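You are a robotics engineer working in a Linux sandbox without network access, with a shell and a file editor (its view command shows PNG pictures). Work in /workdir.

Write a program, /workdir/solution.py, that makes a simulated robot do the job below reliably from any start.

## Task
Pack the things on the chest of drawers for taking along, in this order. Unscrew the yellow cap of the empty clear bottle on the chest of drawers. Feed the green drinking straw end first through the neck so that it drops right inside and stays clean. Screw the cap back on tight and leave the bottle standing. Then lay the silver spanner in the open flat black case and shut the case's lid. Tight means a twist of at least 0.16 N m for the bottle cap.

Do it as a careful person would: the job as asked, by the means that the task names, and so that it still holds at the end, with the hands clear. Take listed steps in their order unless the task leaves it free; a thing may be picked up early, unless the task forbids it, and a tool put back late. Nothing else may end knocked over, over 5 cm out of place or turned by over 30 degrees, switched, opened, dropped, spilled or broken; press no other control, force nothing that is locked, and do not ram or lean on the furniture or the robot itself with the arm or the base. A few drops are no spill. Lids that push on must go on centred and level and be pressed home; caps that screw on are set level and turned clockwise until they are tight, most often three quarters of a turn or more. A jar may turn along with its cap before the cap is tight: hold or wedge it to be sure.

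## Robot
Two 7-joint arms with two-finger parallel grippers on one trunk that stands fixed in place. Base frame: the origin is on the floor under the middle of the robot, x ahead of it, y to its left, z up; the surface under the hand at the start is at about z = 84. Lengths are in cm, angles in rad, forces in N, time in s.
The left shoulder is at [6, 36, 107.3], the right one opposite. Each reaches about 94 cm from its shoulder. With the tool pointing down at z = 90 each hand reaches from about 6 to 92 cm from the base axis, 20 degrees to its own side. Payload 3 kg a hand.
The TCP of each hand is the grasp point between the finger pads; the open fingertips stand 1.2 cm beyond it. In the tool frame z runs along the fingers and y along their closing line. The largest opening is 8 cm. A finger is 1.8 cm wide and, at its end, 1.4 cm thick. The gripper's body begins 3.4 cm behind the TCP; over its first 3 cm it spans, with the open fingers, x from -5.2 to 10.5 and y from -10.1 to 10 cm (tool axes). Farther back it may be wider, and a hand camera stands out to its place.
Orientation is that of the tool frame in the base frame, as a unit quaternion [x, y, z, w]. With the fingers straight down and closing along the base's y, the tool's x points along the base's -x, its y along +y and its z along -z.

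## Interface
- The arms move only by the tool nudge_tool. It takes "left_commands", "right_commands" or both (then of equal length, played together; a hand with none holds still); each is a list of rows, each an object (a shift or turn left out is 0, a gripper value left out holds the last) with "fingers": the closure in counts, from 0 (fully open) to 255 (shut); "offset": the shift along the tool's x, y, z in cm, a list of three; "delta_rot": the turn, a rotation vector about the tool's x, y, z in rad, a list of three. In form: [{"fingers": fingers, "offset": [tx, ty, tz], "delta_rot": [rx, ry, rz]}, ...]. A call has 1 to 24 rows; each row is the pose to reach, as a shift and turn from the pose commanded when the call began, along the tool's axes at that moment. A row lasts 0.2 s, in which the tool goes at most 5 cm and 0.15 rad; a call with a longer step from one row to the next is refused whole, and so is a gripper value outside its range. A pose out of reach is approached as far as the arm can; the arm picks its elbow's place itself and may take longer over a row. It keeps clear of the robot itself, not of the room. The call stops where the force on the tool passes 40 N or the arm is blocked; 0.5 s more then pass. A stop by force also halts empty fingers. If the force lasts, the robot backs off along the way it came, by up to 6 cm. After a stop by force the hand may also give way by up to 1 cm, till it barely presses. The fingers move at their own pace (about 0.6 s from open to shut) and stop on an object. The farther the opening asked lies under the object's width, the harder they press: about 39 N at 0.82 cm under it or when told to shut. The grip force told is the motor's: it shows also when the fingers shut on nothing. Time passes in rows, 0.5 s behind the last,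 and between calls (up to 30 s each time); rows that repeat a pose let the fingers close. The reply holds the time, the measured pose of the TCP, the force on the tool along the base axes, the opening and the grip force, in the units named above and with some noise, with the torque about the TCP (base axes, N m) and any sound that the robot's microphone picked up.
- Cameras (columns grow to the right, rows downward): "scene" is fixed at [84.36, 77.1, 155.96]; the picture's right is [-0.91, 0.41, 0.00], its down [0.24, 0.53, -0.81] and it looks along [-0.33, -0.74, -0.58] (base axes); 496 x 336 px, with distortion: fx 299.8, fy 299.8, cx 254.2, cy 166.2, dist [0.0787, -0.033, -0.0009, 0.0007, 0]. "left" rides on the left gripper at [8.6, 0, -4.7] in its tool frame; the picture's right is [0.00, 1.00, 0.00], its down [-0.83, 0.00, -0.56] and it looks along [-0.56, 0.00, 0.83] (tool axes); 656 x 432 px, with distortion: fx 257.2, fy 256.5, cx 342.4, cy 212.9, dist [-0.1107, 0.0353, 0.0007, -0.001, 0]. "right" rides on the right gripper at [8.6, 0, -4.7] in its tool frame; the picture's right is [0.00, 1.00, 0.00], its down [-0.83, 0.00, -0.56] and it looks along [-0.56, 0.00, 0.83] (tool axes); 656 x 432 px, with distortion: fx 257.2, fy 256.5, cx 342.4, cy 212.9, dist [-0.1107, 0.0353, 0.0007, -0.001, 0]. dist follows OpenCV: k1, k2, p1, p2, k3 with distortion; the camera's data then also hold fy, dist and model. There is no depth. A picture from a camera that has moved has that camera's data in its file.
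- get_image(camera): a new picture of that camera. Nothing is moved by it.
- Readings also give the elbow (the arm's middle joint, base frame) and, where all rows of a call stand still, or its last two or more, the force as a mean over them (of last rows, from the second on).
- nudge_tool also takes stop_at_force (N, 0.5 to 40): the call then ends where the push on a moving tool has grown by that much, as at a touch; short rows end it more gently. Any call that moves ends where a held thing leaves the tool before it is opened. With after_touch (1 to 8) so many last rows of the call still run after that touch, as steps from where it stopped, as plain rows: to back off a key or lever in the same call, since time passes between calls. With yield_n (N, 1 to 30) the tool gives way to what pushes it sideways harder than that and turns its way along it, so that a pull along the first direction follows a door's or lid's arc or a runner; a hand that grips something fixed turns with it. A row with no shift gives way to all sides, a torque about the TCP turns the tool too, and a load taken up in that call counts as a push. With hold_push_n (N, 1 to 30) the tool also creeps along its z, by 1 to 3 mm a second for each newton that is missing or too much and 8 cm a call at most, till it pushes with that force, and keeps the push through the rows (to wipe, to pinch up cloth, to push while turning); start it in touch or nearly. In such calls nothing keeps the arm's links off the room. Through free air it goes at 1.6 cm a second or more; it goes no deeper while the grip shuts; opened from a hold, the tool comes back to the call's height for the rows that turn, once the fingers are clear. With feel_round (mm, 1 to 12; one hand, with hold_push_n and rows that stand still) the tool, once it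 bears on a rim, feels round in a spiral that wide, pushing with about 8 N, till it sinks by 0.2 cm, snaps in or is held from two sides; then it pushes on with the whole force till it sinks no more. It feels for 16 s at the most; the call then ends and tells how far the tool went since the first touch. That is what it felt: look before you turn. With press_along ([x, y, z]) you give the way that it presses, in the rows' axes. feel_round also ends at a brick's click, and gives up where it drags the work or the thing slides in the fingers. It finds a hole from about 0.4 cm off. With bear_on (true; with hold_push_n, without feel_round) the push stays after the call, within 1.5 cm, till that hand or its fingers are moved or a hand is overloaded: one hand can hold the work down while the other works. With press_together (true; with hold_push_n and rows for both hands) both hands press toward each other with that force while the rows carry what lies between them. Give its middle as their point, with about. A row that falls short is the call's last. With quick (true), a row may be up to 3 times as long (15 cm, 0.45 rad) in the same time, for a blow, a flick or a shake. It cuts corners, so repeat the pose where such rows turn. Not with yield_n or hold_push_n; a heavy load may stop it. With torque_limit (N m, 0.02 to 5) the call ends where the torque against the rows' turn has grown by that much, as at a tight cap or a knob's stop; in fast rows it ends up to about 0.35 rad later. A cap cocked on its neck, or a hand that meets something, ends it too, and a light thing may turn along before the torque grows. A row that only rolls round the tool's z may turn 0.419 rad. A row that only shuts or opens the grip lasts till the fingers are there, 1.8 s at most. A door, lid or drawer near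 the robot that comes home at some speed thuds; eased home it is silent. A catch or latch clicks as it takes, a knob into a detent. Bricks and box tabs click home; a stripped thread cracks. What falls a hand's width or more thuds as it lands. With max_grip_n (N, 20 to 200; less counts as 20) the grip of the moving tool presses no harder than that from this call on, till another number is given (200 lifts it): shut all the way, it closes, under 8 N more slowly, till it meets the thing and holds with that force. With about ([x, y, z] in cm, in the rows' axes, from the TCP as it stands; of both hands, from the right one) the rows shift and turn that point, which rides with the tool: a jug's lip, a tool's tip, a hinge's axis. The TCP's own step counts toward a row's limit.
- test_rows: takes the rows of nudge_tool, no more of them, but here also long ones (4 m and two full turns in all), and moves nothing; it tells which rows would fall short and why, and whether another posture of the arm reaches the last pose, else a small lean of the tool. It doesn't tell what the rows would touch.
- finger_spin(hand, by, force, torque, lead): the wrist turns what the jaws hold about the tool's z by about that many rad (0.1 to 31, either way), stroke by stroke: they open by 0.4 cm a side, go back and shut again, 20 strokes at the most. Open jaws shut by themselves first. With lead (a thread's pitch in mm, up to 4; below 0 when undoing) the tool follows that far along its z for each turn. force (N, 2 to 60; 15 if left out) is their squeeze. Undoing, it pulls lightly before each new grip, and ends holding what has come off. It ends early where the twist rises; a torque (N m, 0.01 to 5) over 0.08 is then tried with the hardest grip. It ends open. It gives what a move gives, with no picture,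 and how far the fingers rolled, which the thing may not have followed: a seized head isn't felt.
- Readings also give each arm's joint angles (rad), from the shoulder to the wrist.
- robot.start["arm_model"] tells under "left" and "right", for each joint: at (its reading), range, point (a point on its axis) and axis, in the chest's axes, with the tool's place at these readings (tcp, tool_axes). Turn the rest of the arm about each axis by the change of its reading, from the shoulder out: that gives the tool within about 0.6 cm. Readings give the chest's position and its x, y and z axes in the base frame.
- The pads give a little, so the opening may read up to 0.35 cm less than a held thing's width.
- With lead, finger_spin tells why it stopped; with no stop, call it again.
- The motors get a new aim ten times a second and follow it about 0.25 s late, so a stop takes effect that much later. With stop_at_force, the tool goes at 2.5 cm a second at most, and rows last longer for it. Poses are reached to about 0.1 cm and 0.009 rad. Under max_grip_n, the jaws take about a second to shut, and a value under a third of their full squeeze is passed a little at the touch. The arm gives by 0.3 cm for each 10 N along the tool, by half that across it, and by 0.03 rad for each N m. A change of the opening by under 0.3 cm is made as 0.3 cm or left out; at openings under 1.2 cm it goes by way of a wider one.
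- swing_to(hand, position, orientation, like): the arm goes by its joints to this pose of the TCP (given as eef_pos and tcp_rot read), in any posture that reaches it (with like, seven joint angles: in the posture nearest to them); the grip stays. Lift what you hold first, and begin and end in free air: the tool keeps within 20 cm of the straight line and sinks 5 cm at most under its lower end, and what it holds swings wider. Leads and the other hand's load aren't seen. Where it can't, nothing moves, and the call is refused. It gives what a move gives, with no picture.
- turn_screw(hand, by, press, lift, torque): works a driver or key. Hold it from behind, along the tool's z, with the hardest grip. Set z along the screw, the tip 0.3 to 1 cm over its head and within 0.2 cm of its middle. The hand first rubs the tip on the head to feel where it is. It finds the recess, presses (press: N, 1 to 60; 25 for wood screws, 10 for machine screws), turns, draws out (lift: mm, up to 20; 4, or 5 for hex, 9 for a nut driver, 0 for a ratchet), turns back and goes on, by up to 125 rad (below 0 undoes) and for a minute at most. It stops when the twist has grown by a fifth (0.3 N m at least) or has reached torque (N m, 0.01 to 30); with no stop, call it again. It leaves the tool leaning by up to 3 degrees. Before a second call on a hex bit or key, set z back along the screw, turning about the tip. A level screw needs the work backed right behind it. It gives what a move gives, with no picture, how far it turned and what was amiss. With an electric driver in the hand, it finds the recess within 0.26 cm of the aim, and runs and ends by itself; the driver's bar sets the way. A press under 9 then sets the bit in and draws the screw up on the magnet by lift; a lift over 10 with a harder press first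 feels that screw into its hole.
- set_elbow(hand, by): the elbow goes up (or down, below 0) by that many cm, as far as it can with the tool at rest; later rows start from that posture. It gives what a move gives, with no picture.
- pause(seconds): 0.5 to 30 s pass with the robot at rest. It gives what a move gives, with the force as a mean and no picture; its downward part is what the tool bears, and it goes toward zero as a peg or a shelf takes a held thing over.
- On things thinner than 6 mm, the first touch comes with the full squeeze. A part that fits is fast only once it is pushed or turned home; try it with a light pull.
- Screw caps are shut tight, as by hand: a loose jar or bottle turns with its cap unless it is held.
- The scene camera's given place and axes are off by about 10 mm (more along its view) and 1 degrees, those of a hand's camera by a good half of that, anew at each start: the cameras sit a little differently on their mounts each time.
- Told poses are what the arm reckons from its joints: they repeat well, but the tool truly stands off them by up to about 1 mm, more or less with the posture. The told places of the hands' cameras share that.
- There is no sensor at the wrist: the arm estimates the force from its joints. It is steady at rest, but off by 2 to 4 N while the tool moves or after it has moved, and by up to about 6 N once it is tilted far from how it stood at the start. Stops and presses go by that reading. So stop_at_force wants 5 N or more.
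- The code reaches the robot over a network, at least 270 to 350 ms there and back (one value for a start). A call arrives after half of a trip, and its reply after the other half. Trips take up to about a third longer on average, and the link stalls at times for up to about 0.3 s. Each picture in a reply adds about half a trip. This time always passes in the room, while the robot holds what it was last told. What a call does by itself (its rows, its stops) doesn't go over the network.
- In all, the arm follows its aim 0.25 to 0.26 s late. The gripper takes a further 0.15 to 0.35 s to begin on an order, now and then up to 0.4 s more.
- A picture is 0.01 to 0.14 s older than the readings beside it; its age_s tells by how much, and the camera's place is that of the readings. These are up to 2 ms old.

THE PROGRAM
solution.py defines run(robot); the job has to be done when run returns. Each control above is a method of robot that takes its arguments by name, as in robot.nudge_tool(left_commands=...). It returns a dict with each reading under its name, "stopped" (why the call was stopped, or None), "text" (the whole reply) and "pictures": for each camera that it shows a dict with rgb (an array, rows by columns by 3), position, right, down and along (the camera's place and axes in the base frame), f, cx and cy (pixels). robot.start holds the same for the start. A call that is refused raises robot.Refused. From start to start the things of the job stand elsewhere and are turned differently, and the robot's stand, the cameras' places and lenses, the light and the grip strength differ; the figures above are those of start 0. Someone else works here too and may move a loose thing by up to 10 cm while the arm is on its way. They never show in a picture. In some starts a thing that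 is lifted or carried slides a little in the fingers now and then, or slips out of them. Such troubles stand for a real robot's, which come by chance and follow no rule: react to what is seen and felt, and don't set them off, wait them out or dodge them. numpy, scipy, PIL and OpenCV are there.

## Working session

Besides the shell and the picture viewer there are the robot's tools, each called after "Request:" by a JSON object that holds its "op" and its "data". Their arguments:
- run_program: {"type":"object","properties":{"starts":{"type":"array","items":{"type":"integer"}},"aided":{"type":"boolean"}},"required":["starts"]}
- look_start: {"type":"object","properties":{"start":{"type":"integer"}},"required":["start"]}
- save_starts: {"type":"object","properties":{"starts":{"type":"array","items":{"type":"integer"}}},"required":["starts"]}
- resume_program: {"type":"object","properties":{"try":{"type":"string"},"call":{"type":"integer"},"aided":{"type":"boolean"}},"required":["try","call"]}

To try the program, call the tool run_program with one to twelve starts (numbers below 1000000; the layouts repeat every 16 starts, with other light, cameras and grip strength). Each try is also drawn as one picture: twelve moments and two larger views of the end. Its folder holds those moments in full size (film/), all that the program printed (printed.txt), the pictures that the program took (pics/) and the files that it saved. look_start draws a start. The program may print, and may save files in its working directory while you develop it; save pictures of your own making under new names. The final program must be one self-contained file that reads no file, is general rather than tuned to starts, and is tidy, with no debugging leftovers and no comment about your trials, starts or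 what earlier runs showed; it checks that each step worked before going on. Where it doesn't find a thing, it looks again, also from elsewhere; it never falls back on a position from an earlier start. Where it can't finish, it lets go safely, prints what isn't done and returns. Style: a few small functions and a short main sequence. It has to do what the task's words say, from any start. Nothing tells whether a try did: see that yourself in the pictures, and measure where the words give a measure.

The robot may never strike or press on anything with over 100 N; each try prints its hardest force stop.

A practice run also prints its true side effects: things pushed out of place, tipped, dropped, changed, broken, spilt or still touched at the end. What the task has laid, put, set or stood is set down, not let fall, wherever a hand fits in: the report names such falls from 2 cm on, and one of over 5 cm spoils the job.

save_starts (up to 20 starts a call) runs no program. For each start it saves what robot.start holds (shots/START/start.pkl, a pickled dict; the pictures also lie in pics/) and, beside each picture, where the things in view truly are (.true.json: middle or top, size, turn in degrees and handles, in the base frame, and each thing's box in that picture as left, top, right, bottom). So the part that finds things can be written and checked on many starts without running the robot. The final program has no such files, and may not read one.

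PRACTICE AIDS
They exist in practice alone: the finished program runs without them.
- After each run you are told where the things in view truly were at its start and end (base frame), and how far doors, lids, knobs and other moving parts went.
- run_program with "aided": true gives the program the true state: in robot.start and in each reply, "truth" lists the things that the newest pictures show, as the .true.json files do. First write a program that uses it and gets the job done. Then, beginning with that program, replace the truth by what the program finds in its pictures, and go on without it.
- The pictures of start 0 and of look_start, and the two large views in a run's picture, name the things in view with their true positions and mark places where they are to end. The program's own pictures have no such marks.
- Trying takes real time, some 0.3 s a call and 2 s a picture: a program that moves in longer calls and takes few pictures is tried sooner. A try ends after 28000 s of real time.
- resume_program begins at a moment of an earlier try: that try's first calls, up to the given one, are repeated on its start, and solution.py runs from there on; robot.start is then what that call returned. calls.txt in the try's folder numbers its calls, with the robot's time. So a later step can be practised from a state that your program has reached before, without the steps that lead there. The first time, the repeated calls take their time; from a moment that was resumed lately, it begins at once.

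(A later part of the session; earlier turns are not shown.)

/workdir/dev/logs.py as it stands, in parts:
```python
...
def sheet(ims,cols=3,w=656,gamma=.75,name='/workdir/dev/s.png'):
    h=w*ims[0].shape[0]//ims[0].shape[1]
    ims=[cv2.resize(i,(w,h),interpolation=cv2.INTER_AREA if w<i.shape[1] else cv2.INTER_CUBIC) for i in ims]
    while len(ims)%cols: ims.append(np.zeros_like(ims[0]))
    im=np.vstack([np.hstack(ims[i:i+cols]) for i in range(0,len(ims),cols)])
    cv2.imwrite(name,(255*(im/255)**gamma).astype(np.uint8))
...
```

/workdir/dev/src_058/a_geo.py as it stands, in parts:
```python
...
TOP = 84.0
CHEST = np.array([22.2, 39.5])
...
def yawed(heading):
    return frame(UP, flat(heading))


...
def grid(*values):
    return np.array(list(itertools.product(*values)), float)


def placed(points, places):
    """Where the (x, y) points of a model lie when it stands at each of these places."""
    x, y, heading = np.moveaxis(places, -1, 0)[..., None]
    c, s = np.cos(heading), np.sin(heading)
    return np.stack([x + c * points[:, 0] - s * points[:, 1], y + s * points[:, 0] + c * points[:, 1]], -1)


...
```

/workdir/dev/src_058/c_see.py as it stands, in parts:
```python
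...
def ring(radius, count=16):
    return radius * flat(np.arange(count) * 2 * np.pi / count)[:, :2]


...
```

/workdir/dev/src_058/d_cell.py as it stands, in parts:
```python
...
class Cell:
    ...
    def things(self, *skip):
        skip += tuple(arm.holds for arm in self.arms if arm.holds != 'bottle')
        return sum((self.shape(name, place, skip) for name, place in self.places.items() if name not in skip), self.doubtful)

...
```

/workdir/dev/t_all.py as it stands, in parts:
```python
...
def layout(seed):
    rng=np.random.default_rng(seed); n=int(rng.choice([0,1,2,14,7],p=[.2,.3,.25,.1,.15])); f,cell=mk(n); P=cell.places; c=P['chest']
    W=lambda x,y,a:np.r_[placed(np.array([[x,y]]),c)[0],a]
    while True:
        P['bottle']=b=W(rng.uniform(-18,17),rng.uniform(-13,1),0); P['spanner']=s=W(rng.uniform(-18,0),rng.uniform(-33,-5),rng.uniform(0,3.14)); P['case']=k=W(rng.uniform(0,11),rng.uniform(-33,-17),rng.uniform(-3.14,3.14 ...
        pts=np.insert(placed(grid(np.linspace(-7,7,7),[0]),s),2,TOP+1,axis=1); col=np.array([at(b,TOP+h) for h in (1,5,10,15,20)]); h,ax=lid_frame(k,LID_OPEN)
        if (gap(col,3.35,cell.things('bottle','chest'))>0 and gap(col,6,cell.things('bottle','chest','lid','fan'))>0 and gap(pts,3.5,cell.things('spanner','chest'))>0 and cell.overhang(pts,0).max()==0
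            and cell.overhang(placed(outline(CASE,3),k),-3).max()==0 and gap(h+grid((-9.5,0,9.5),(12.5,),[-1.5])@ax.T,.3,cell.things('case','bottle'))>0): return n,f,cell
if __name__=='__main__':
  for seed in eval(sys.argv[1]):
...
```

```bash
cd /workdir/dev; cat a0.txt a1.txt | wc -l; cat a0.txt a1.txt | grep "FAIL" | sed 's/<Not done[^[]*//' | cut -c1-260; cat a0.txt a1.txt | grep -v FAIL | grep -o "<[^>]*" | cut -c1-55 | sort | uniq -c
```

```text
238
10 7 FAIL 12s <unscrew_cap: no hand can get at the bottle> [0. 0.] b [ 9 -8] s [-15 -20  79] c [  6 -27  48]
28 7 FAIL 11s <unscrew_cap: no hand can get at the bottle> [0. 0.] b [ 0 -4] s [-18 -29  62] c [  2 -23 211]
66 7 FAIL 15s <unscrew_cap: no hand can get at the bottle> [0. 0.] b [15 -4] s [ -5 -27  82] c [  8 -18 119]
74 7 FAIL 11s <unscrew_cap: no hand can get at the bottle> [0. 0.] b [ 12 -10] s [-13 -10  42] c [  1 -31  33]
76 14 FAIL 32s cF <unscrew_cap: no hand can get at the bottle> cF <unscrew_cap: no hand can get at the bottle> cF <unscrew_cap: no hand can get at the bottle> cF <unscrew_cap: no hand can get at the bottle> cF <unscrew_cap: no hand can get at the bottle> cF <u
82 7 FAIL 10s <unscrew_cap: no hand can get at the bottle> [0. 0.] b [-2 -3] s [-16 -30 103] c [  5 -25  99]
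98 7 FAIL 13s <unscrew_cap: no hand can get at the bottle> [0. 0.] b [-13 -12] s [-12 -31  23] c [ 10 -24  27]
130 1 FAIL 54s cT <lay_spanner: no hand can get at the spanner> [0. 0.] b [-18  -7] s [ -4 -13  76] c [ 11 -25  37]
158 7 FAIL 15s <unscrew_cap: no hand can get at the bottle> [0. 0.] b [-4 -8] s [-14 -26  81] c [  7 -26  63]
166 2 FAIL 65s cT <lay_spanner: no hand can get at the spanner> [0. 0.] b [-3  1] s [-12 -24  81] c [ 10 -27  81]
186 2 FAIL 75s cT <lay_spanner: no hand can get at the spanner> [0. 0.] b [ 4 -1] s [ -5 -16 217] c [  3 -25  34]
192 2 FAIL 17s <unscrew_cap: no hand can get at the bottle> [0. 0.] b [16 -5] s [-15  -5 155] c [  0 -25  35]
194 7 FAIL 10s <unscrew_cap: no hand can get at the bottle> [0. 0.] b [-3  1] s [-16 -24 113] c [  3 -19  14]
196 7 FAIL 11s <unscrew_cap: no hand can get at the bottle> [0. 0.] b [ 7 -8] s [ -6 -14  62] c [  4 -28 339]
206 7 FAIL 14s <unscrew_cap: no hand can get at the bottle> [0. 0.] b [12 -2] s [-1 -8 15] c [  9 -23 114]
208 7 FAIL 11s <unscrew_cap: no hand can get at the bottle> [0. 0.] b [-11 -12] s [ -7 -32 170] c [  7 -18 133]
218 7 FAIL 16s <unscrew_cap: no hand can get at the bottle> [0. 0.] b [-14  -9] s [ -9 -18  54] c [  8 -20  76]
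220 7 FAIL 16s <unscrew_cap: no hand can get at the bottle> [0. 0.] b [ 7 -8] s [-11 -14  75] c [  0 -29  67]
232 2 FAIL 21s <unscrew_cap: no hand can get at the bottle> [0. 0.] b [ 5 -5] s [-13 -23  95] c [  4 -27  53]
13 7 FAIL 13s <unscrew_cap: no hand can get at the bottle> [0. 0.] b [ 17 -13] s [-7 -6 21] c [  2 -24  80]
25 0 FAIL 18s <unscrew_cap: no hand can get at the bottle> [0. 0.] b [ 4 -5] s [-17 -25 118] c [  2 -21 108]
31 7 FAIL 13s <unscrew_cap: no hand can get at the bottle> [0. 0.] b [12 -6] s [-13 -27 131] c [  7 -28 292]
41 7 FAIL 11s <unscrew_cap: no hand can get at the bottle> [0. 0.] b [12 -6] s [ -5 -28 136] c [ 11 -23 343]
51 7 FAIL 10s <unscrew_cap: no hand can get at the bottle> [0. 0.] b [ 5 -1] s [-17 -12  67] c [  3 -31  14]
65 0 FAIL 16s cF <unscrew_cap: no hand can get at the bottle> cF <unscrew_cap: no hand can get at the bottle> cF <unscrew_cap: no hand can get at the bottle> cF <unscrew_cap: no hand can get at the bottle> cF <unscrew_cap: no hand can get at the bottle> cF <un
79 7 FAIL 12s <unscrew_cap: no hand can get at the bottle> [0. 0.] b [-1  1] s [ -5 -29 105] c [ 10 -19 143]
91 1 FAIL 34s <unscrew_cap: no hand can get at the bottle> [0. 0.] b [14 -2] s [-13 -10 208] c [  3 -19   8]
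93 7 FAIL 24s <unscrew_cap: no hand can get at the bottle> [0. 0.] b [ 1 -7] s [-10 -14  10] c [ 11 -26  95]
101 7 FAIL 22s <unscrew_cap: no hand can get at the bottle> [0. 0.] b [11 -4] s [-10  -6 151] c [  3 -24 164]
109 2 FAIL 15s <unscrew_cap: no hand can get at the bottle> [0. 0.] b [11 -2] s [-12 -16  80] c [  2 -25  60]
117 7 FAIL 16s <unscrew_cap: no hand can get at the bottle> [0. 0.] b [ 2 -1] s [-12 -33 158] c [ 10 -19  59]
125 7 FAIL 22s <unscrew_cap: no hand can get at the bottle> [0. 0.] b [14 -9] s [-12 -26 100] c [  1 -25 106]
129 1 FAIL 42s cT <lay_spanner: no hand can get at the spanner> [0. 0.] b [ -8 -10] s [ -1 -32 159] c [ 10 -21 148]
131 2 FAIL 10s cT <lay_spanner: no hand can get at the case> [0. 0.] b [ 3 -6] s [-15 -31 222] c [ 10 -24  94]
137 7 FAIL 16s <unscrew_cap: no hand can get at the bottle> [0. 0.] b [ -5 -11] s [-18 -13  64] c [  3 -32   6]
143 1 FAIL 52s cT <lay_spanner: no hand can get at the spanner> [0. 0.] b [16 -6] s [ -6 -13 204] c [  4 -31  27]
147 7 FAIL 23s <unscrew_cap: no hand can get at the bottle> cF <unscrew_cap: no hand can get at the bottle> cF <unscrew_cap: no hand can get at the bottle> cF <unscrew_cap: no hand can get at the bottle> cF <unscrew_cap: no hand can get at the bottle> cF <unsc
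165 1 FAIL 17s cF <unscrew_cap: no hand can get at the bottle> cF <unscrew_cap: no hand can get at the bottle> cF <unscrew_cap: no hand can get at the bottle> cF <unscrew_cap: no hand can get at the bottle> cF <unscrew_cap: no hand can get at the bottle> cF <u
183 7 FAIL 18s <unscrew_cap: no hand can get at the bottle> [0. 0.] b [ 2 -7] s [-16 -28  89] c [  6 -26  96]
197 7 FAIL 12s <unscrew_cap: no hand can get at the bottle> [0. 0.] b [14  0] s [-12 -32  97] c [  6 -25 230]
205 7 FAIL 11s <unscrew_cap: no hand can get at the bottle> [0. 0.] b [ 5 -9] s [ -7 -10  94] c [  2 -32 198]
209 1 FAIL 68s <lay_spanner: no hand can get at the spanner> [0. 0.] b [-14 -13] s [ -9 -29 139] c [  2 -22 142]
215 7 FAIL 20s <unscrew_cap: no hand can get at the bottle> [0. 0.] b [-6 -8] s [-14 -27 113] c [ 10 -20 174]
217 7 FAIL 19s <unscrew_cap: no hand can get at the bottle> [0. 0.] b [ 4 -4] s [-12 -29 128] c [  9 -24 169]
223 7 FAIL 14s <unscrew_cap: no hand can get at the bottle> <unscrew_cap: there is no place for the right camera> <unscrew_cap: no hand can get at the bottle> [0. 0.] b [14 -5] s [-10 -24  37] c [ 10 -27  73]
      1 <feed_straw: there is no free way for the left arm
      3 <feed_straw: there is no place for the right camera
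      1 <lay_spanner: 'NoneType' object has no attribute 'move'
      2 <screw_cap_on: no hand can get at the bottle
      7 <unscrew_cap: no hand can get at the bottle
```

```bash
cd /workdir/dev; cat > t_draw.py <<'EOF'
from t_all import *
def draw(cell,text,S=4.4):
    P=cell.places; c=P['chest']; im=np.full((int(62*S),int(100*S),3),255,np.uint8)
    px=lambda p:np.int32(np.round(((np.atleast_2d(p)[:,:2]-c[:2])@yawed(c[2])[:2,:2])[:,::-1]*-S+[44*S,28*S]))
    cv2.polylines(im,[px(placed(np.array([(1,1),(1,-1),(-1,-1),(-1,1)])*CHEST,c))],True,(0,60,120),1)
    for ce,half,r,ax in cell.things('chest'):
        pts=ce+grid(*[(-1,1)]*3)*half@ax.T; pts=(pts[:,None,:2]+ring(r+1e-3)).reshape(-1,2); top=ce[2]+np.abs(ax[2])@half+r-TOP
        cv2.polylines(im,[cv2.convexHull(px(pts))],True,(0,0,200) if top>10 else (0,0,0),1)
    for a in cell.arms: cv2.circle(im,tuple(int(x) for x in px(a.shoulder)[0]),int(79*S),(0,170,0) if a.side=='left' else (200,100,0),1)
    cv2.putText(im,text,(3,14),0,.5,(0,0,0),1); return im
if __name__=='__main__':
    sheet([draw(layout(s)[2],str(s)) for s in eval(sys.argv[1])],4,440,1)
EOF
python t_draw.py "[76,192,232,25,65,91,109,165,130,166,186,129,131,143,209,10]"
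```

```text
(no output)
```

View /workdir/dev/s.png

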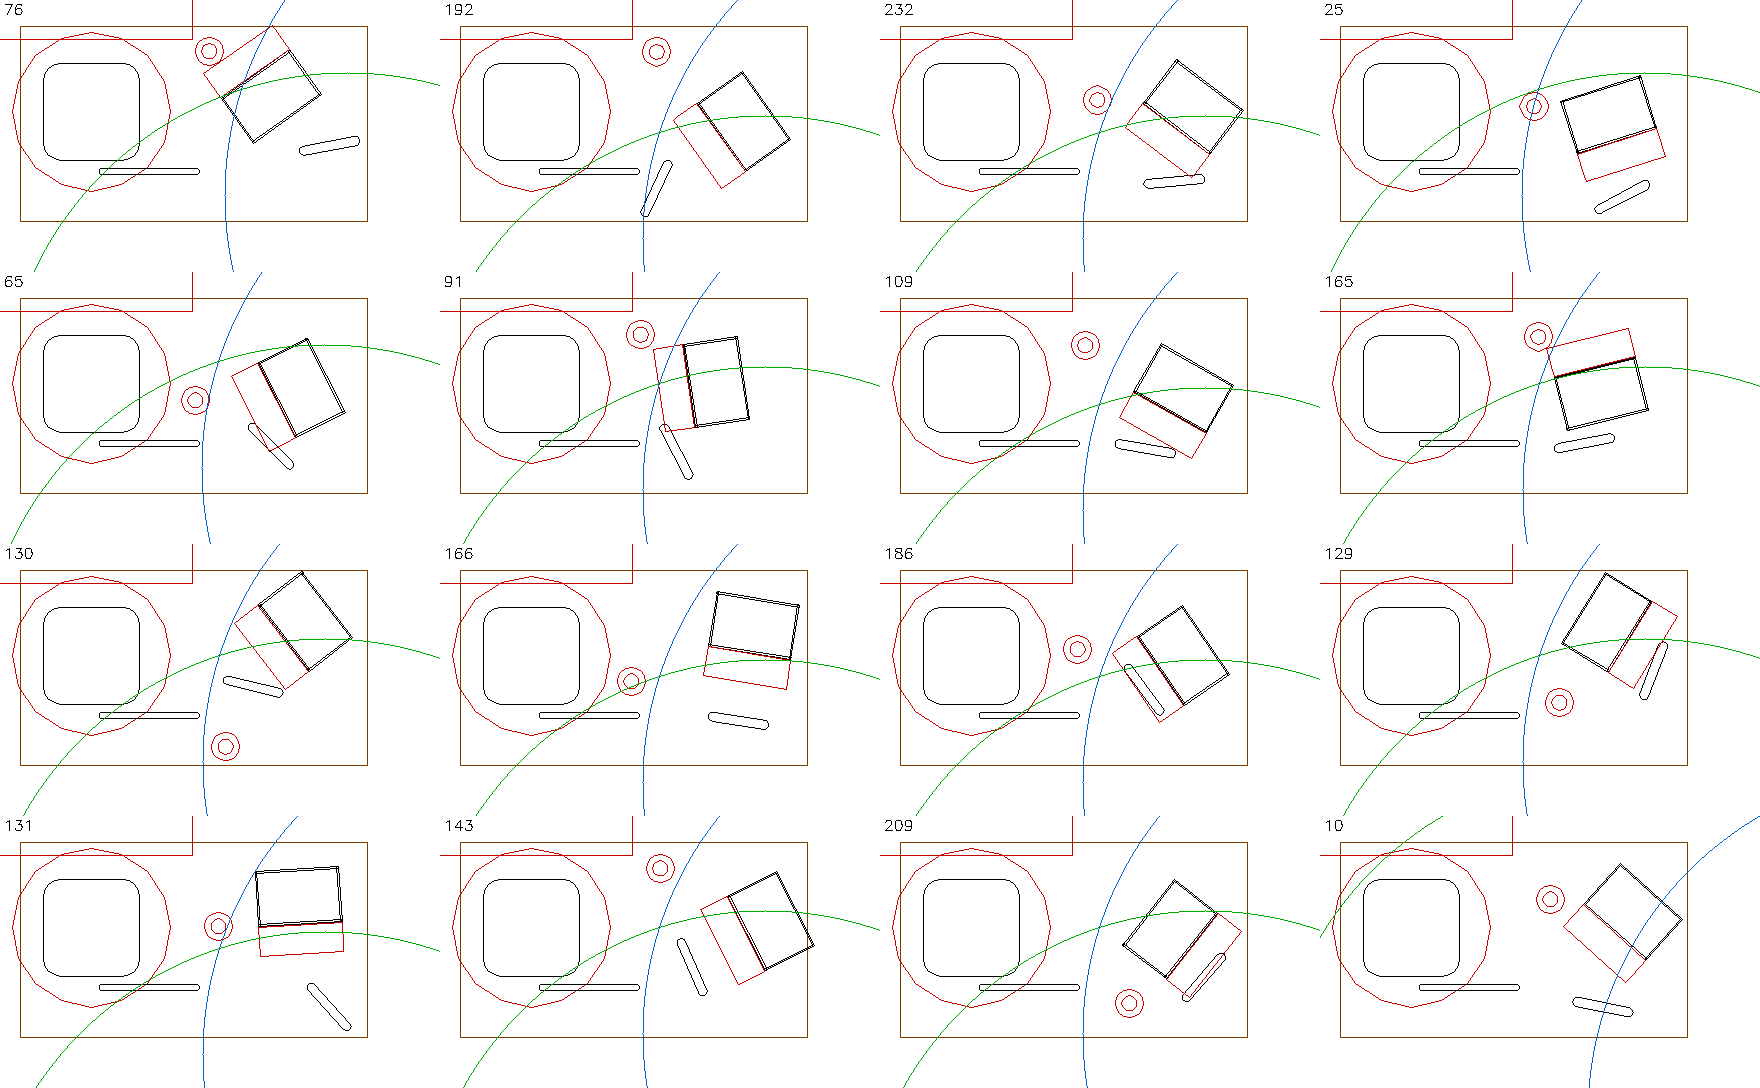

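```bash
cd /workdir && wc -l src/*.py && cat src/a_geo.py src/b_arm.py
```

```text
  269 src/a_geo.py
  220 src/b_arm.py
  287 src/c_see.py
  197 src/d_cell.py
  177 src/e_ways.py
  576 src/f_job.py
 1726 total
"""Put a straw into a bottle and a spanner into a case, with two arms.

The left hand holds the bottle while the right one works the cap. Lengths are in cm, in the base frame.
The place of a thing on the chest of drawers is (x, y, heading).
"""
import itertools
from collections import namedtuple
from functools import cached_property, partial

import cv2
import numpy as np
from scipy.ndimage import map_coordinates
from scipy.optimize import least_squares
from scipy.spatial.transform import Rotation as Rot

UP = np.array([0., 0., 1.])
RNG = np.random.default_rng(0)

TOP = 84.0
CHEST = np.array([22.2, 39.5])
CASE = np.array([9.5, 6.25])
RIM, LID_LENGTH, LID_DEPTH, LID_OPEN, LID_DOWN = TOP + 3.4, 12.5, 1.5, np.radians(115), .04
NECK, CAP = TOP + 22.4, TOP + 21.95
STRAW_LENGTH, SPANNER_LENGTH = 21.4, 13.9
FINGERTIP = 1.2


class Trouble(Exception):
    """A step did not go as it should."""


def check(condition, words):
    if not condition:
        raise Trouble(words)


# ---------------------------------------------------------------- geometry

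def norm(v):
    return np.linalg.norm(v, axis=-1)


def unit(v):
    return np.asarray(v, float) / norm(v)[..., None]


def flat(heading):
    return np.stack([np.cos(heading), np.sin(heading), 0. * heading], -1)


def bearing(v):
    return np.arctan2(v[..., 1], v[..., 0])


def at(place, z):
    return np.array([place[0], place[1], z])


def frame(z, x):
    """Axes with this z, and with their x as near to the given one as can be."""
    y = unit(np.cross(z, x))
    z = unit(z) + 0 * y
    return np.stack([np.cross(y, z), y, z], -1)


def yawed(heading):
    return frame(UP, flat(heading))


def turned(axis, angle):
    return Rot.from_rotvec(np.multiply(axis, angle)).as_matrix()


def pose(pos, rot):
    matrix = np.eye(4)
    matrix[:3, 3], matrix[:3, :3] = pos, rot
    return matrix


def shifted(poses, by):
    return poses + pose(by, np.eye(3)) - np.eye(4)


def stand(place):
    """Takes poses from a thing's own frame to the base frame."""
    return pose(at(place, 0), yawed(place[2]))


def tilted(axis, angle):
    """Turns poses about a level axis through the middle of a flat thing, in that thing's frame."""
    rot, middle = turned(axis, angle), (TOP + .3) * UP
    return pose(middle - rot @ middle, rot)


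def leaning(heading, lean):
    """Tool axes: the fingers lean from straight down toward a heading, with the camera behind and below them."""
    return frame(np.sin(lean) * flat(heading) - np.cos(lean) * UP, -np.cos(lean) * flat(heading) - np.sin(lean) * UP)


def grid(*values):
    return np.array(list(itertools.product(*values)), float)


def placed(points, places):
    """Where the (x, y) points of a model lie when it stands at each of these places."""
    x, y, heading = np.moveaxis(places, -1, 0)[..., None]
    c, s = np.cos(heading), np.sin(heading)
    return np.stack([x + c * points[:, 0] - s * points[:, 1], y + s * points[:, 0] + c * points[:, 1]], -1)


def climb(score, starts, step, keep=6, rounds=14, tries=40):
    """Improve the best starts by ever smaller random steps; gives the best result and its score."""
    values = np.concatenate([score(part) for part in np.array_split(starts, 1 + len(starts) // 4000)])
    best = starts[np.argsort(-values)[:keep]]
    for shrink in .75 ** np.arange(rounds):
        noise = RNG.normal(size=(len(best), tries, starts.shape[1]))
        noise[:, 0] = 0
        trial = best[:, None] + shrink * np.multiply(step, noise)
        values = score(trial.reshape(-1, starts.shape[1])).reshape(len(best), tries)
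        best = trial[np.arange(len(best)), values.argmax(1)]
    return best[values.max(1).argmax()], values.max()


# ---------------------------------------------------------------- shapes of the things

def solid(centre, half=(0, 0, 0), radius=0., axes=np.eye(3)):
    """A box, grown all round by a radius."""
    return np.array(centre, float), np.array(half, float), radius, axes


def gap(centres, radii, solids):
    """The least distance between a set of balls and the solids."""
    points, least = centres.reshape(-1, 3).T.copy(), np.full(centres.size // 3, 99.)
    for centre, half, radius, axes in solids:
        over = np.abs(axes.T @ (points - centre[:, None])) - half[:, None]
        least = np.minimum(least, np.sqrt((np.maximum(over, 0) ** 2).sum(0)) + np.minimum(over.max(0), 0) - radius)
    return (least.reshape(centres.shape[:-1]) - radii).min(-1)


def in_sight(eye, points, boxes, margin=0.):
    """Whether the lines from an eye through the points pass beside the boxes."""
    beside = True
    for centre, half, _, axes in boxes:
        start, way = (eye - centre) @ axes, (points - eye) @ axes + 1e-9
        spread = (half + margin) / np.abs(way)
        beside = beside & ((-start / way - spread).max(-1) > (-start / way + spread).min(-1))
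    return beside


def chest_solids(place):
    """The chest, the wall behind it and the hooks high on that wall."""
    axes = yawed(place[2])
    wall = at(place, 0) + (CHEST[0] + 2) * axes[:, 0]
    return [solid(at(place, TOP / 2), (*CHEST, TOP / 2), 0, axes),
            solid(wall + axes @ [50, 0, 100], (50, 200, 200), 0, axes),
            solid(wall + axes @ [0, -100, 140], (9, 45, 3), 5, axes)]


def fan_solids(place):
    """The fan's foot and head, and the socket on the wall near it."""
    axes = yawed(place[2])
    return [solid(at(place, TOP), (7, 7, 1), 4, axes), solid(at(place, TOP + 26.5), radius=18),
            solid(at(place, TOP + 20) + 21 * axes[:, 0], (4.5, 23, 5), 0, axes)]


def bottle_solids(place):
    return [solid(at(place, TOP + 8.5), (0, 0, 8), 3.2), solid(at(place, NECK - 3), (0, 0, 2), 1.7)]


def headroom(place):
    """The room that a hand needs over the bottle to turn the cap."""
    return [solid(at(place, CAP + 16), radius=12)]


def lid_frame(place, angle):
    """The middle of the hinge, and axes along the hinge, out to the lid's edge and into the lid."""
    along, back, _ = yawed(place[2]).T
    out = np.sin(angle) * UP - np.cos(angle) * back
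    return at(place, RIM) + 6.4 * back, np.stack([along, out, np.cross(along, out)], -1)


def lid_solids(place, angle):
    hinge, axes = lid_frame(place, angle)
    return [solid(hinge + axes @ [0, LID_LENGTH / 2, -LID_DEPTH / 2], (CASE[0], LID_LENGTH / 2, LID_DEPTH / 2), 0, axes)]


def tray_solids(place, margin=0.):
    axes = yawed(place[2])
    walls = [((side * (CASE[0] - .2), 0, 0), (.2, CASE[1], 3.4)) for side in (1, -1)]
    walls += [((0, side * (CASE[1] - .2), 0), (CASE[0], .2, 3.4)) for side in (1, -1)]
    return [solid(at(place, TOP) + axes @ centre, half, margin, axes) for centre, half in walls]


def rod_solids(place, length, radius):
    return [solid(at(place, TOP), (length / 2, 0, 0), radius, yawed(place[2]))]


def resting(places, case, length=SPANNER_LENGTH):
    """How high a thing's middle lies at these places, and its slope: it may lie in the case or on its rim."""
    along, slopes = np.linspace(-.48, .48, 2 * round(length) + 1) * length, np.linspace(-.5, .5, 41)
    local = (placed(grid(along, [0]), places) - case[:2]) @ yawed(case[2])[:2, :2]
    inside = (CASE - np.abs(local)).min(-1)
    ground = np.select([inside > .5, inside > 0], [.4, RIM - TOP])
    lifts = (ground[..., None, :] - np.outer(slopes, along)).max(-1)
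    return lifts.min(-1), slopes[lifts.argmin(-1)]


TRUNK = [solid((0, 0, 110), (0, 0, 50), 6), solid((4, 0, 70), (14, 50, 4))]
HAND = np.array([(0, y, z, 2.15) for y in np.linspace(-8.2, 8.2, 7) for z in (-5.5, -8.6)]
                + [(-4.2, 0, -6.2, 2.1), (9.3, 0, -6.3, 2.5), (5.5, 0, -8.3, 1.4), (0, 7, -12.5, 2.5),
                   (0, -7, -12.5, 2.5), (0, 0, -13.5, 4.8), (0, 0, -19, 5), (0, 0, -25, 5)])
LINK_RADII = np.array([9, 10, 7, 6.5, 5, 5, 5.5, 5.5, 5.5])


def finger_balls(width):
    return np.array([(0, side * (width / 2 + r), z, r) for side in (1, -1) for z, r in ((.45, .72), (-1, 1), (-2.5, 1.25))])


def carried(balls, poses):
    """Centres and radii of balls that ride with a tool."""
    return poses[..., None, :3, 3] + balls[:, :3] @ poses[..., :3, :3].swapaxes(-1, -2), balls[:, 3]


# ---------------------------------------------------------------- kinematics

class Chain:
    """The joints of an arm; every method takes many postures at once."""

    def __init__(self, model, origin):
        self.inward = -np.sign(model['point'][0][1])
        self.rest = np.array(model['at'])
        self.low, self.high = np.array(model['range']).T
        self.points = np.array([*model['point'], model['tcp']]) + origin
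        self.axes = unit(np.array(model['axis']))
        self.tool = Rot.from_matrix(np.transpose(model['tool_axes'])).as_matrix()
        self.skew = np.cross(np.eye(3), self.axes[:, None])

    def forward(self, q):
        """The tool's pose, and the joints' points and axes."""
        change = (q - self.rest)[..., None, None]
        turns = np.eye(3) + np.sin(change) * self.skew + (1 - np.cos(change)) * (self.skew @ self.skew)
        rot, pos, points, axes = np.eye(3), self.points[0] + np.zeros(q.shape[:-1] + (3,)), [], []
        for i, link in enumerate(np.diff(self.points, axis=0)):
            rot = rot @ turns[..., i, :, :]
            points.append(pos)
            axes.append(rot @ self.axes[i])
            pos = pos + rot @ link
        tool = np.eye(4) + np.zeros(q.shape[:-1] + (1, 1))
        tool[..., :3, 3], tool[..., :3, :3] = pos, rot @ self.tool
        return tool, np.stack(points, -2), np.stack(axes, -2)

    def inverse(self, poses, q, steps, margin):
        """Postures near q for these tool poses, and which of them get there."""
        for _ in range(steps):
            tool, points, axes = self.forward(q)
            turn = Rot.from_matrix(poses[..., :3, :3] @ tool[:, :3, :3].swapaxes(1, 2)).as_rotvec()
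            error = np.hstack([(poses - tool)[:, :3, 3] / 30, turn])
            jacobian = np.concatenate([np.cross(axes, tool[:, None, :3, 3] - points) / 30, axes], -1)
            aim = error * np.minimum(1, .5 / (norm(error) + 1e-9))[:, None]
            move = jacobian @ np.linalg.solve(jacobian.swapaxes(1, 2) @ jacobian + 2e-3 * np.eye(6), aim[..., None])
            q = np.clip(q + move[..., 0], self.low + margin, self.high - margin)
        return q, norm(error) < 5e-3

    def link_balls(self, q):
        tool, points, axes = self.forward(q)
        shoulder, elbow, wrist, side = points[..., 0, :], points[..., 3, :], points[..., 5, :], self.inward * axes[..., 5, :]
        back = unit(elbow - wrist)
        forearm = [wrist + b * back + s * side for b, s in ((28, 0), (20, 0), (16, 8), (8, 8), (0, 8), (0, 0))]
        return np.stack([(shoulder + elbow) / 2, elbow, *forearm, (wrist + tool[..., :3, :] @ [0, 0, -20.7, 1]) / 2], -2), LINK_RADII


# ---------------------------------------------------------------- arms

NOTHING = np.zeros((0, 4))
Choice = namedtuple('Choice', 'index postures room')


class Arm:
    def __init__(self, cell, side):
        self.cell, self.side = cell, side
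        self.chain = Chain(cell.read['arm_model'][side], np.array(cell.read['chest position']))
        self.shoulder = self.chain.points[1]
        self.mount = np.zeros(6)
        self.holds, self.load, self.grasp = None, NOTHING, None
        self.opening, self.retreat = 8., []

    def reading(self, name):
        return np.array(self.cell.read[f'{self.side}_{name}'])

    pos = property(lambda self: self.reading('eef_pos'))
    pose = property(lambda self: pose(self.pos, Rot.from_quat(self.reading('tcp_rot')).as_matrix()))
    q = property(lambda self: self.reading('joint angles'))
    width = property(lambda self: float(self.reading('width')))
    gripping = property(lambda self: self.width > .15 and self.reading('grip_force') > 5)

    def balls(self, q):
        """Balls that cover the arm, its hand and its load in this posture."""
        hand = carried(np.vstack([HAND, finger_balls(self.width), self.load]), self.chain.forward(q)[0])
        return [np.concatenate(parts) for parts in zip(hand, self.chain.link_balls(q))]

    def solids(self, q):
        return [solid(centre, radius=radius) for centre, radius in zip(*self.balls(q))]

    def reaches(self, poses):
        local = np.einsum('...i,...ij->...j', self.shoulder - poses[..., :3, 3], poses[..., :3, :3])
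        return np.hypot(local[..., 2] + 21, norm(local[..., :2]) - 8.8) < 71.3

    def hand_room(self, poses, solids, fingers):
        """The room round the hand; the fingers and their load need less of it."""
        body = gap(*carried(HAND, poses), [*solids, solid(self.shoulder - 15 * UP, (0, 0, 15), 10)])
        tips = gap(*carried(fingers, poses), solids)
        return np.minimum(body, np.where(tips < 0, tips, tips + 2))

    def plan(self, paths, costs, solids, width, enough=3.):
        """Choose one of many tool paths, and postures for it; None if none can be followed."""
        index = np.flatnonzero(self.reaches(paths).all(1))
        room = np.zeros(len(paths))
        room[index] = np.minimum(self.hand_room(paths[index], solids, finger_balls(width)).min(1), enough)
        index = np.array([i for i in np.argsort(costs - room) if room[i] > .2][:90], int)
        if not len(index):
            return None
        seeds = self.chain.rest + RNG.normal(size=(max(5, 60 // len(index)), len(index), 7)) * [.7, .5, .7, .5, 1.5, .8, 1.5]
        seeds[0] = self.q
        index = np.tile(index, len(seeds))
        q, reached = self.chain.inverse(paths[index, 0], seeds.reshape(-1, 7), 45, .15)
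        postures = [q]
        for k in range(1, paths.shape[1]):
            q, good = self.chain.inverse(paths[index, k], q, 8, .05)
            postures.append(q)
            reached &= good
        postures = np.stack(postures, 1)
        room = np.minimum(room[index], gap(*self.chain.link_balls(postures), solids).min(1))
        slack = np.minimum(postures - self.chain.low, self.chain.high - postures).min((1, 2))
        effort = (1.5 if self.holds else .25) * np.abs(postures[:, 0] - self.q).sum(1)
        effort += .3 * np.abs(postures[:, 0] - self.chain.rest)[:, :5].sum(1)
        score = np.where(reached & (room > .2), room + 6 * np.minimum(slack, .4) - effort - costs[index], -np.inf)
        best = score.argmax()
        return Choice(index[best], postures[best], room[best]) if np.isfinite(score[best]) else None

    def route(self, goal, solids):
        """Postures from here to the goal, and those among them at which the way bends."""
        start, fingers = self.q, np.vstack([finger_balls(self.width), self.load])

        def postures(ways):
            knots = np.clip(ways.reshape(-1, 2, 7), self.chain.low + .1, self.chain.high - .1).swapaxes(0, 1)
            knots = [start + 0 * knots[0], *knots, goal + 0 * knots[0]]
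            return np.concatenate([knots[0][:, None]] + [np.linspace(a, b, 9, axis=1)[:, 1:] for a, b in zip(knots, knots[1:])], 1)

        def room(q):
            return np.minimum(self.hand_room(self.chain.forward(q)[0], solids, fingers), gap(*self.chain.link_balls(q), solids))

        def lack(q):
            free = room(q)
            need = np.minimum(free[:, :1] + 5 * norm(q - start), free[:, -1:] + 5 * norm(q - goal)).clip(max=3.5)
            hazard = self.cell.hazard(self.holds, self.chain.forward(q)[0][..., :3, 3])
            return np.maximum(need - free, 0).max(1) + .2 * (hazard.max(1) - hazard[:, [0, -1]].max(1))

        def score(ways):
            q = postures(ways)
            height = self.chain.forward(q)[0][..., 2, 3].max(1) if self.holds else 0
            return -lack(q) - .6 * norm(np.diff(q, axis=1)).sum(1) - .08 * height

        straight = np.linspace(start, goal, 4)[1:3].reshape(1, 14)
        if lack(postures(straight))[0] < .5:
            return postures(straight)[0], [24]
        for effort in (4, 6, 8) if self.holds in ('straw', 'spanner') else (1, 4, 8):
            bends = RNG.normal(size=(80 * effort, 7)) * np.linspace(0, .6 + effort / 8, 80 * effort)[:, None]
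            way = postures(climb(score, straight + np.tile(bends, 2), .2, keep=2 + effort // 2, rounds=4 + effort, tries=8 + 8 * effort)[0])
            free = room(way)[0]
            if free.min() > min(free[0], free[-1], 1.5) - .5:
                return way[0], [8, 16, 24]
        raise Trouble(f'there is no free way for the {self.side} arm')

    def travel(self, goal):
        """Go through free air to a posture, by the joints where the arm agrees, else in short straight lines."""
        if np.abs(goal - self.q).max() < .02:
            return
        postures, bends = self.route(goal, self.cell.solids(self))
        here, self.retreat = 0, []
        while here < bends[-1]:
            bend = min(k for k in bends if k > here)
            first = here
            for here in sorted({min(here + n, bend) for n in (24, 12, 6, 3)}, reverse=True):
                if self.swing(postures[first:here + 1]):
                    break
            else:
                self.move(self.chain.forward(postures[here])[0])

    def swing(self, postures):
        """Go through postures in one swing; False if the arm would take another way, or none."""
        q, tools = postures[-1], self.chain.forward(postures)[0]
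        tool, points = tools[-1], tools[:, :3, 3]
        bulge = points - np.linspace(points[0], points[-1], len(points))
        if norm(bulge).max() > 15 or points[:, 2].min() < points[[0, -1], 2].min() - 3.5:
            return False
        try:
            reply = self.cell.call('swing_to', hand=self.side, position=tool[:3, 3].tolist(),
                                   orientation=Rot.from_matrix(tool[:3, :3]).as_quat().tolist(), like=q.tolist())
        except self.cell.robot.Refused:
            return False
        check(not reply['stopped'], reply['stopped'])
        return True

    def move(self, *path, step=2.5, within=1., fingers=None, **options):
        """Go in straight lines through these poses; tells whether a touch that was asked for ended the move."""
        poses = []
        for a, b in zip([self.pose, *path], path):
            shift, turn = (b - a)[:3, 3], Rot.from_matrix(b[:3, :3] @ a[:3, :3].T).as_rotvec()
            shares = np.linspace(0, 1, int(max(norm(shift) / step, norm(turn) / .12)) + 2)[1:]
            poses += [pose(a[:3, 3] + share * shift, turned(turn, share) @ a[:3, :3]) for share in shares]
        grip = {} if fingers is None else {'fingers': fingers}
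        for first in range(0, len(poses), 24):
            rows = [{'offset': row[:3, 3].tolist(), 'delta_rot': Rot.from_matrix(row[:3, :3]).as_rotvec().tolist(), **grip}
                    for row in np.linalg.inv(self.pose) @ poses[first:first + 24]]
            reply = self.cell.call('nudge_tool', **{f'{self.side}_commands': rows}, **options)
            if reply['stopped']:
                check('stop_at_force' in options and 'force' in reply['stopped'], reply['stopped'])
                return True
        check(norm(self.pos - path[-1][:3, 3]) < within, f'the {self.side} hand has not got to its aim')
        check(self.holds in (None, 'straw') or self.gripping, f'the {self.holds} has slipped out of the hand')
        return False

    def lift(self, by, **options):
        return self.move(shifted(self.pose, by * UP), **options)

    def touch(self, depth, force=5):
        """Go down slowly; tells whether something was met on the way."""
        return self.lift(-depth, step=.2, stop_at_force=force)

    def grip(self, closure, force=200):
        self.cell.call('nudge_tool', **{f'{self.side}_commands': [{'fingers': closure}]}, max_grip_n=force)
        return self.width

    def take(self, name, load, grasp):
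        """Note a held thing: balls that cover it, and the tool's pose in its frame when it lies on the top."""
        self.holds, self.load, self.grasp, self.retreat = name, load, grasp, []

    def has_load(self):
        """Whether the thing is still in the hand; the pinch on a straw is too slight to be felt, so that is looked at."""
        if self.holds != 'straw':
            return self.gripping
        view, points = self.picture(), grid((-2, -1.5, 1.2, 1.6, 2), np.arange(-20, 21) * .05, [.85], [1]) @ self.pose[:3].T
        return .05 * view.sample(view.cue('greenish'), points.reshape(5, -1, 3)).sum(1).max() > .45

    def withdraw(self):
        """Go back out the way the hand came in."""
        path, self.retreat = self.retreat, []
        if path:
            self.move(*path, within=5)

    def let_go(self):
        self.holds, self.load = None, NOTHING
        self.grip(closure_for(self.opening))
        self.withdraw()

    def picture(self):
        return self.cell.picture(self.side)

    def look(self, target, sides=0., rise=1.1, roll=0., distance=36., avoid=()):
        """Bring the camera near one of these sides of a point, height angle, roll and distance; take a picture."""
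        wishes = grid(bearing(self.shoulder - target) + np.resize(sides, 300), [rise], [roll], [distance])
        misses = RNG.normal(size=(300, 4)) * np.linspace(0, 2.5, 300)[:, None]
        aside = .5 * (self.holds == 'spanner')
        paths = np.array([[camera_pose(target, *view, aside)] for view in wishes + misses * [.4, .17, .4, distance / 10]])
        costs = 2.5 * norm(misses) + .5 * self.cell.hazard(self.holds, paths[:, 0, :3, 3])
        choice = self.plan(paths, costs, [*self.cell.solids(self), *avoid], self.width, enough=4)
        check(choice, f'there is no place for the {self.side} camera')
        self.travel(choice.postures[0])
        return self.picture()

    def park(self):
        """Get out of the other arm's way."""
        places = grid((20, 30), (40, 50, 60), (128, 138), (-.8, 0, .8))
        paths = np.array([[pose((x, y * np.sign(self.shoulder[1]), z), leaning(heading, 0.))] for x, y, z, heading in places])
        if norm(paths[:, 0, :3, 3] - self.pos).min() > 2:
            choice = self.plan(paths, .1 * (places[:, 0] - places[:, 1]), self.cell.solids(self), self.width, enough=10)
            check(choice, f'there is no place to park the {self.side} arm')
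            self.travel(choice.postures[0])


def closure_for(width):
    return round(255 * (1 - width / 8))


def camera_pose(target, heading, rise, roll, distance, aside):
    """The tool pose in which the hand's camera looks at a point; aside moves that point out from behind a load."""
    camera = leaning(heading + np.pi, np.pi / 2 - rise)
    rot = turned(camera[:, 2], roll) @ camera @ frame(np.array([-.56, aside, .83]), np.array([1., 0, 0])).T
    return pose(target - distance * camera[:, 2] - rot @ [8.6, 0, -4.7], rot)
```

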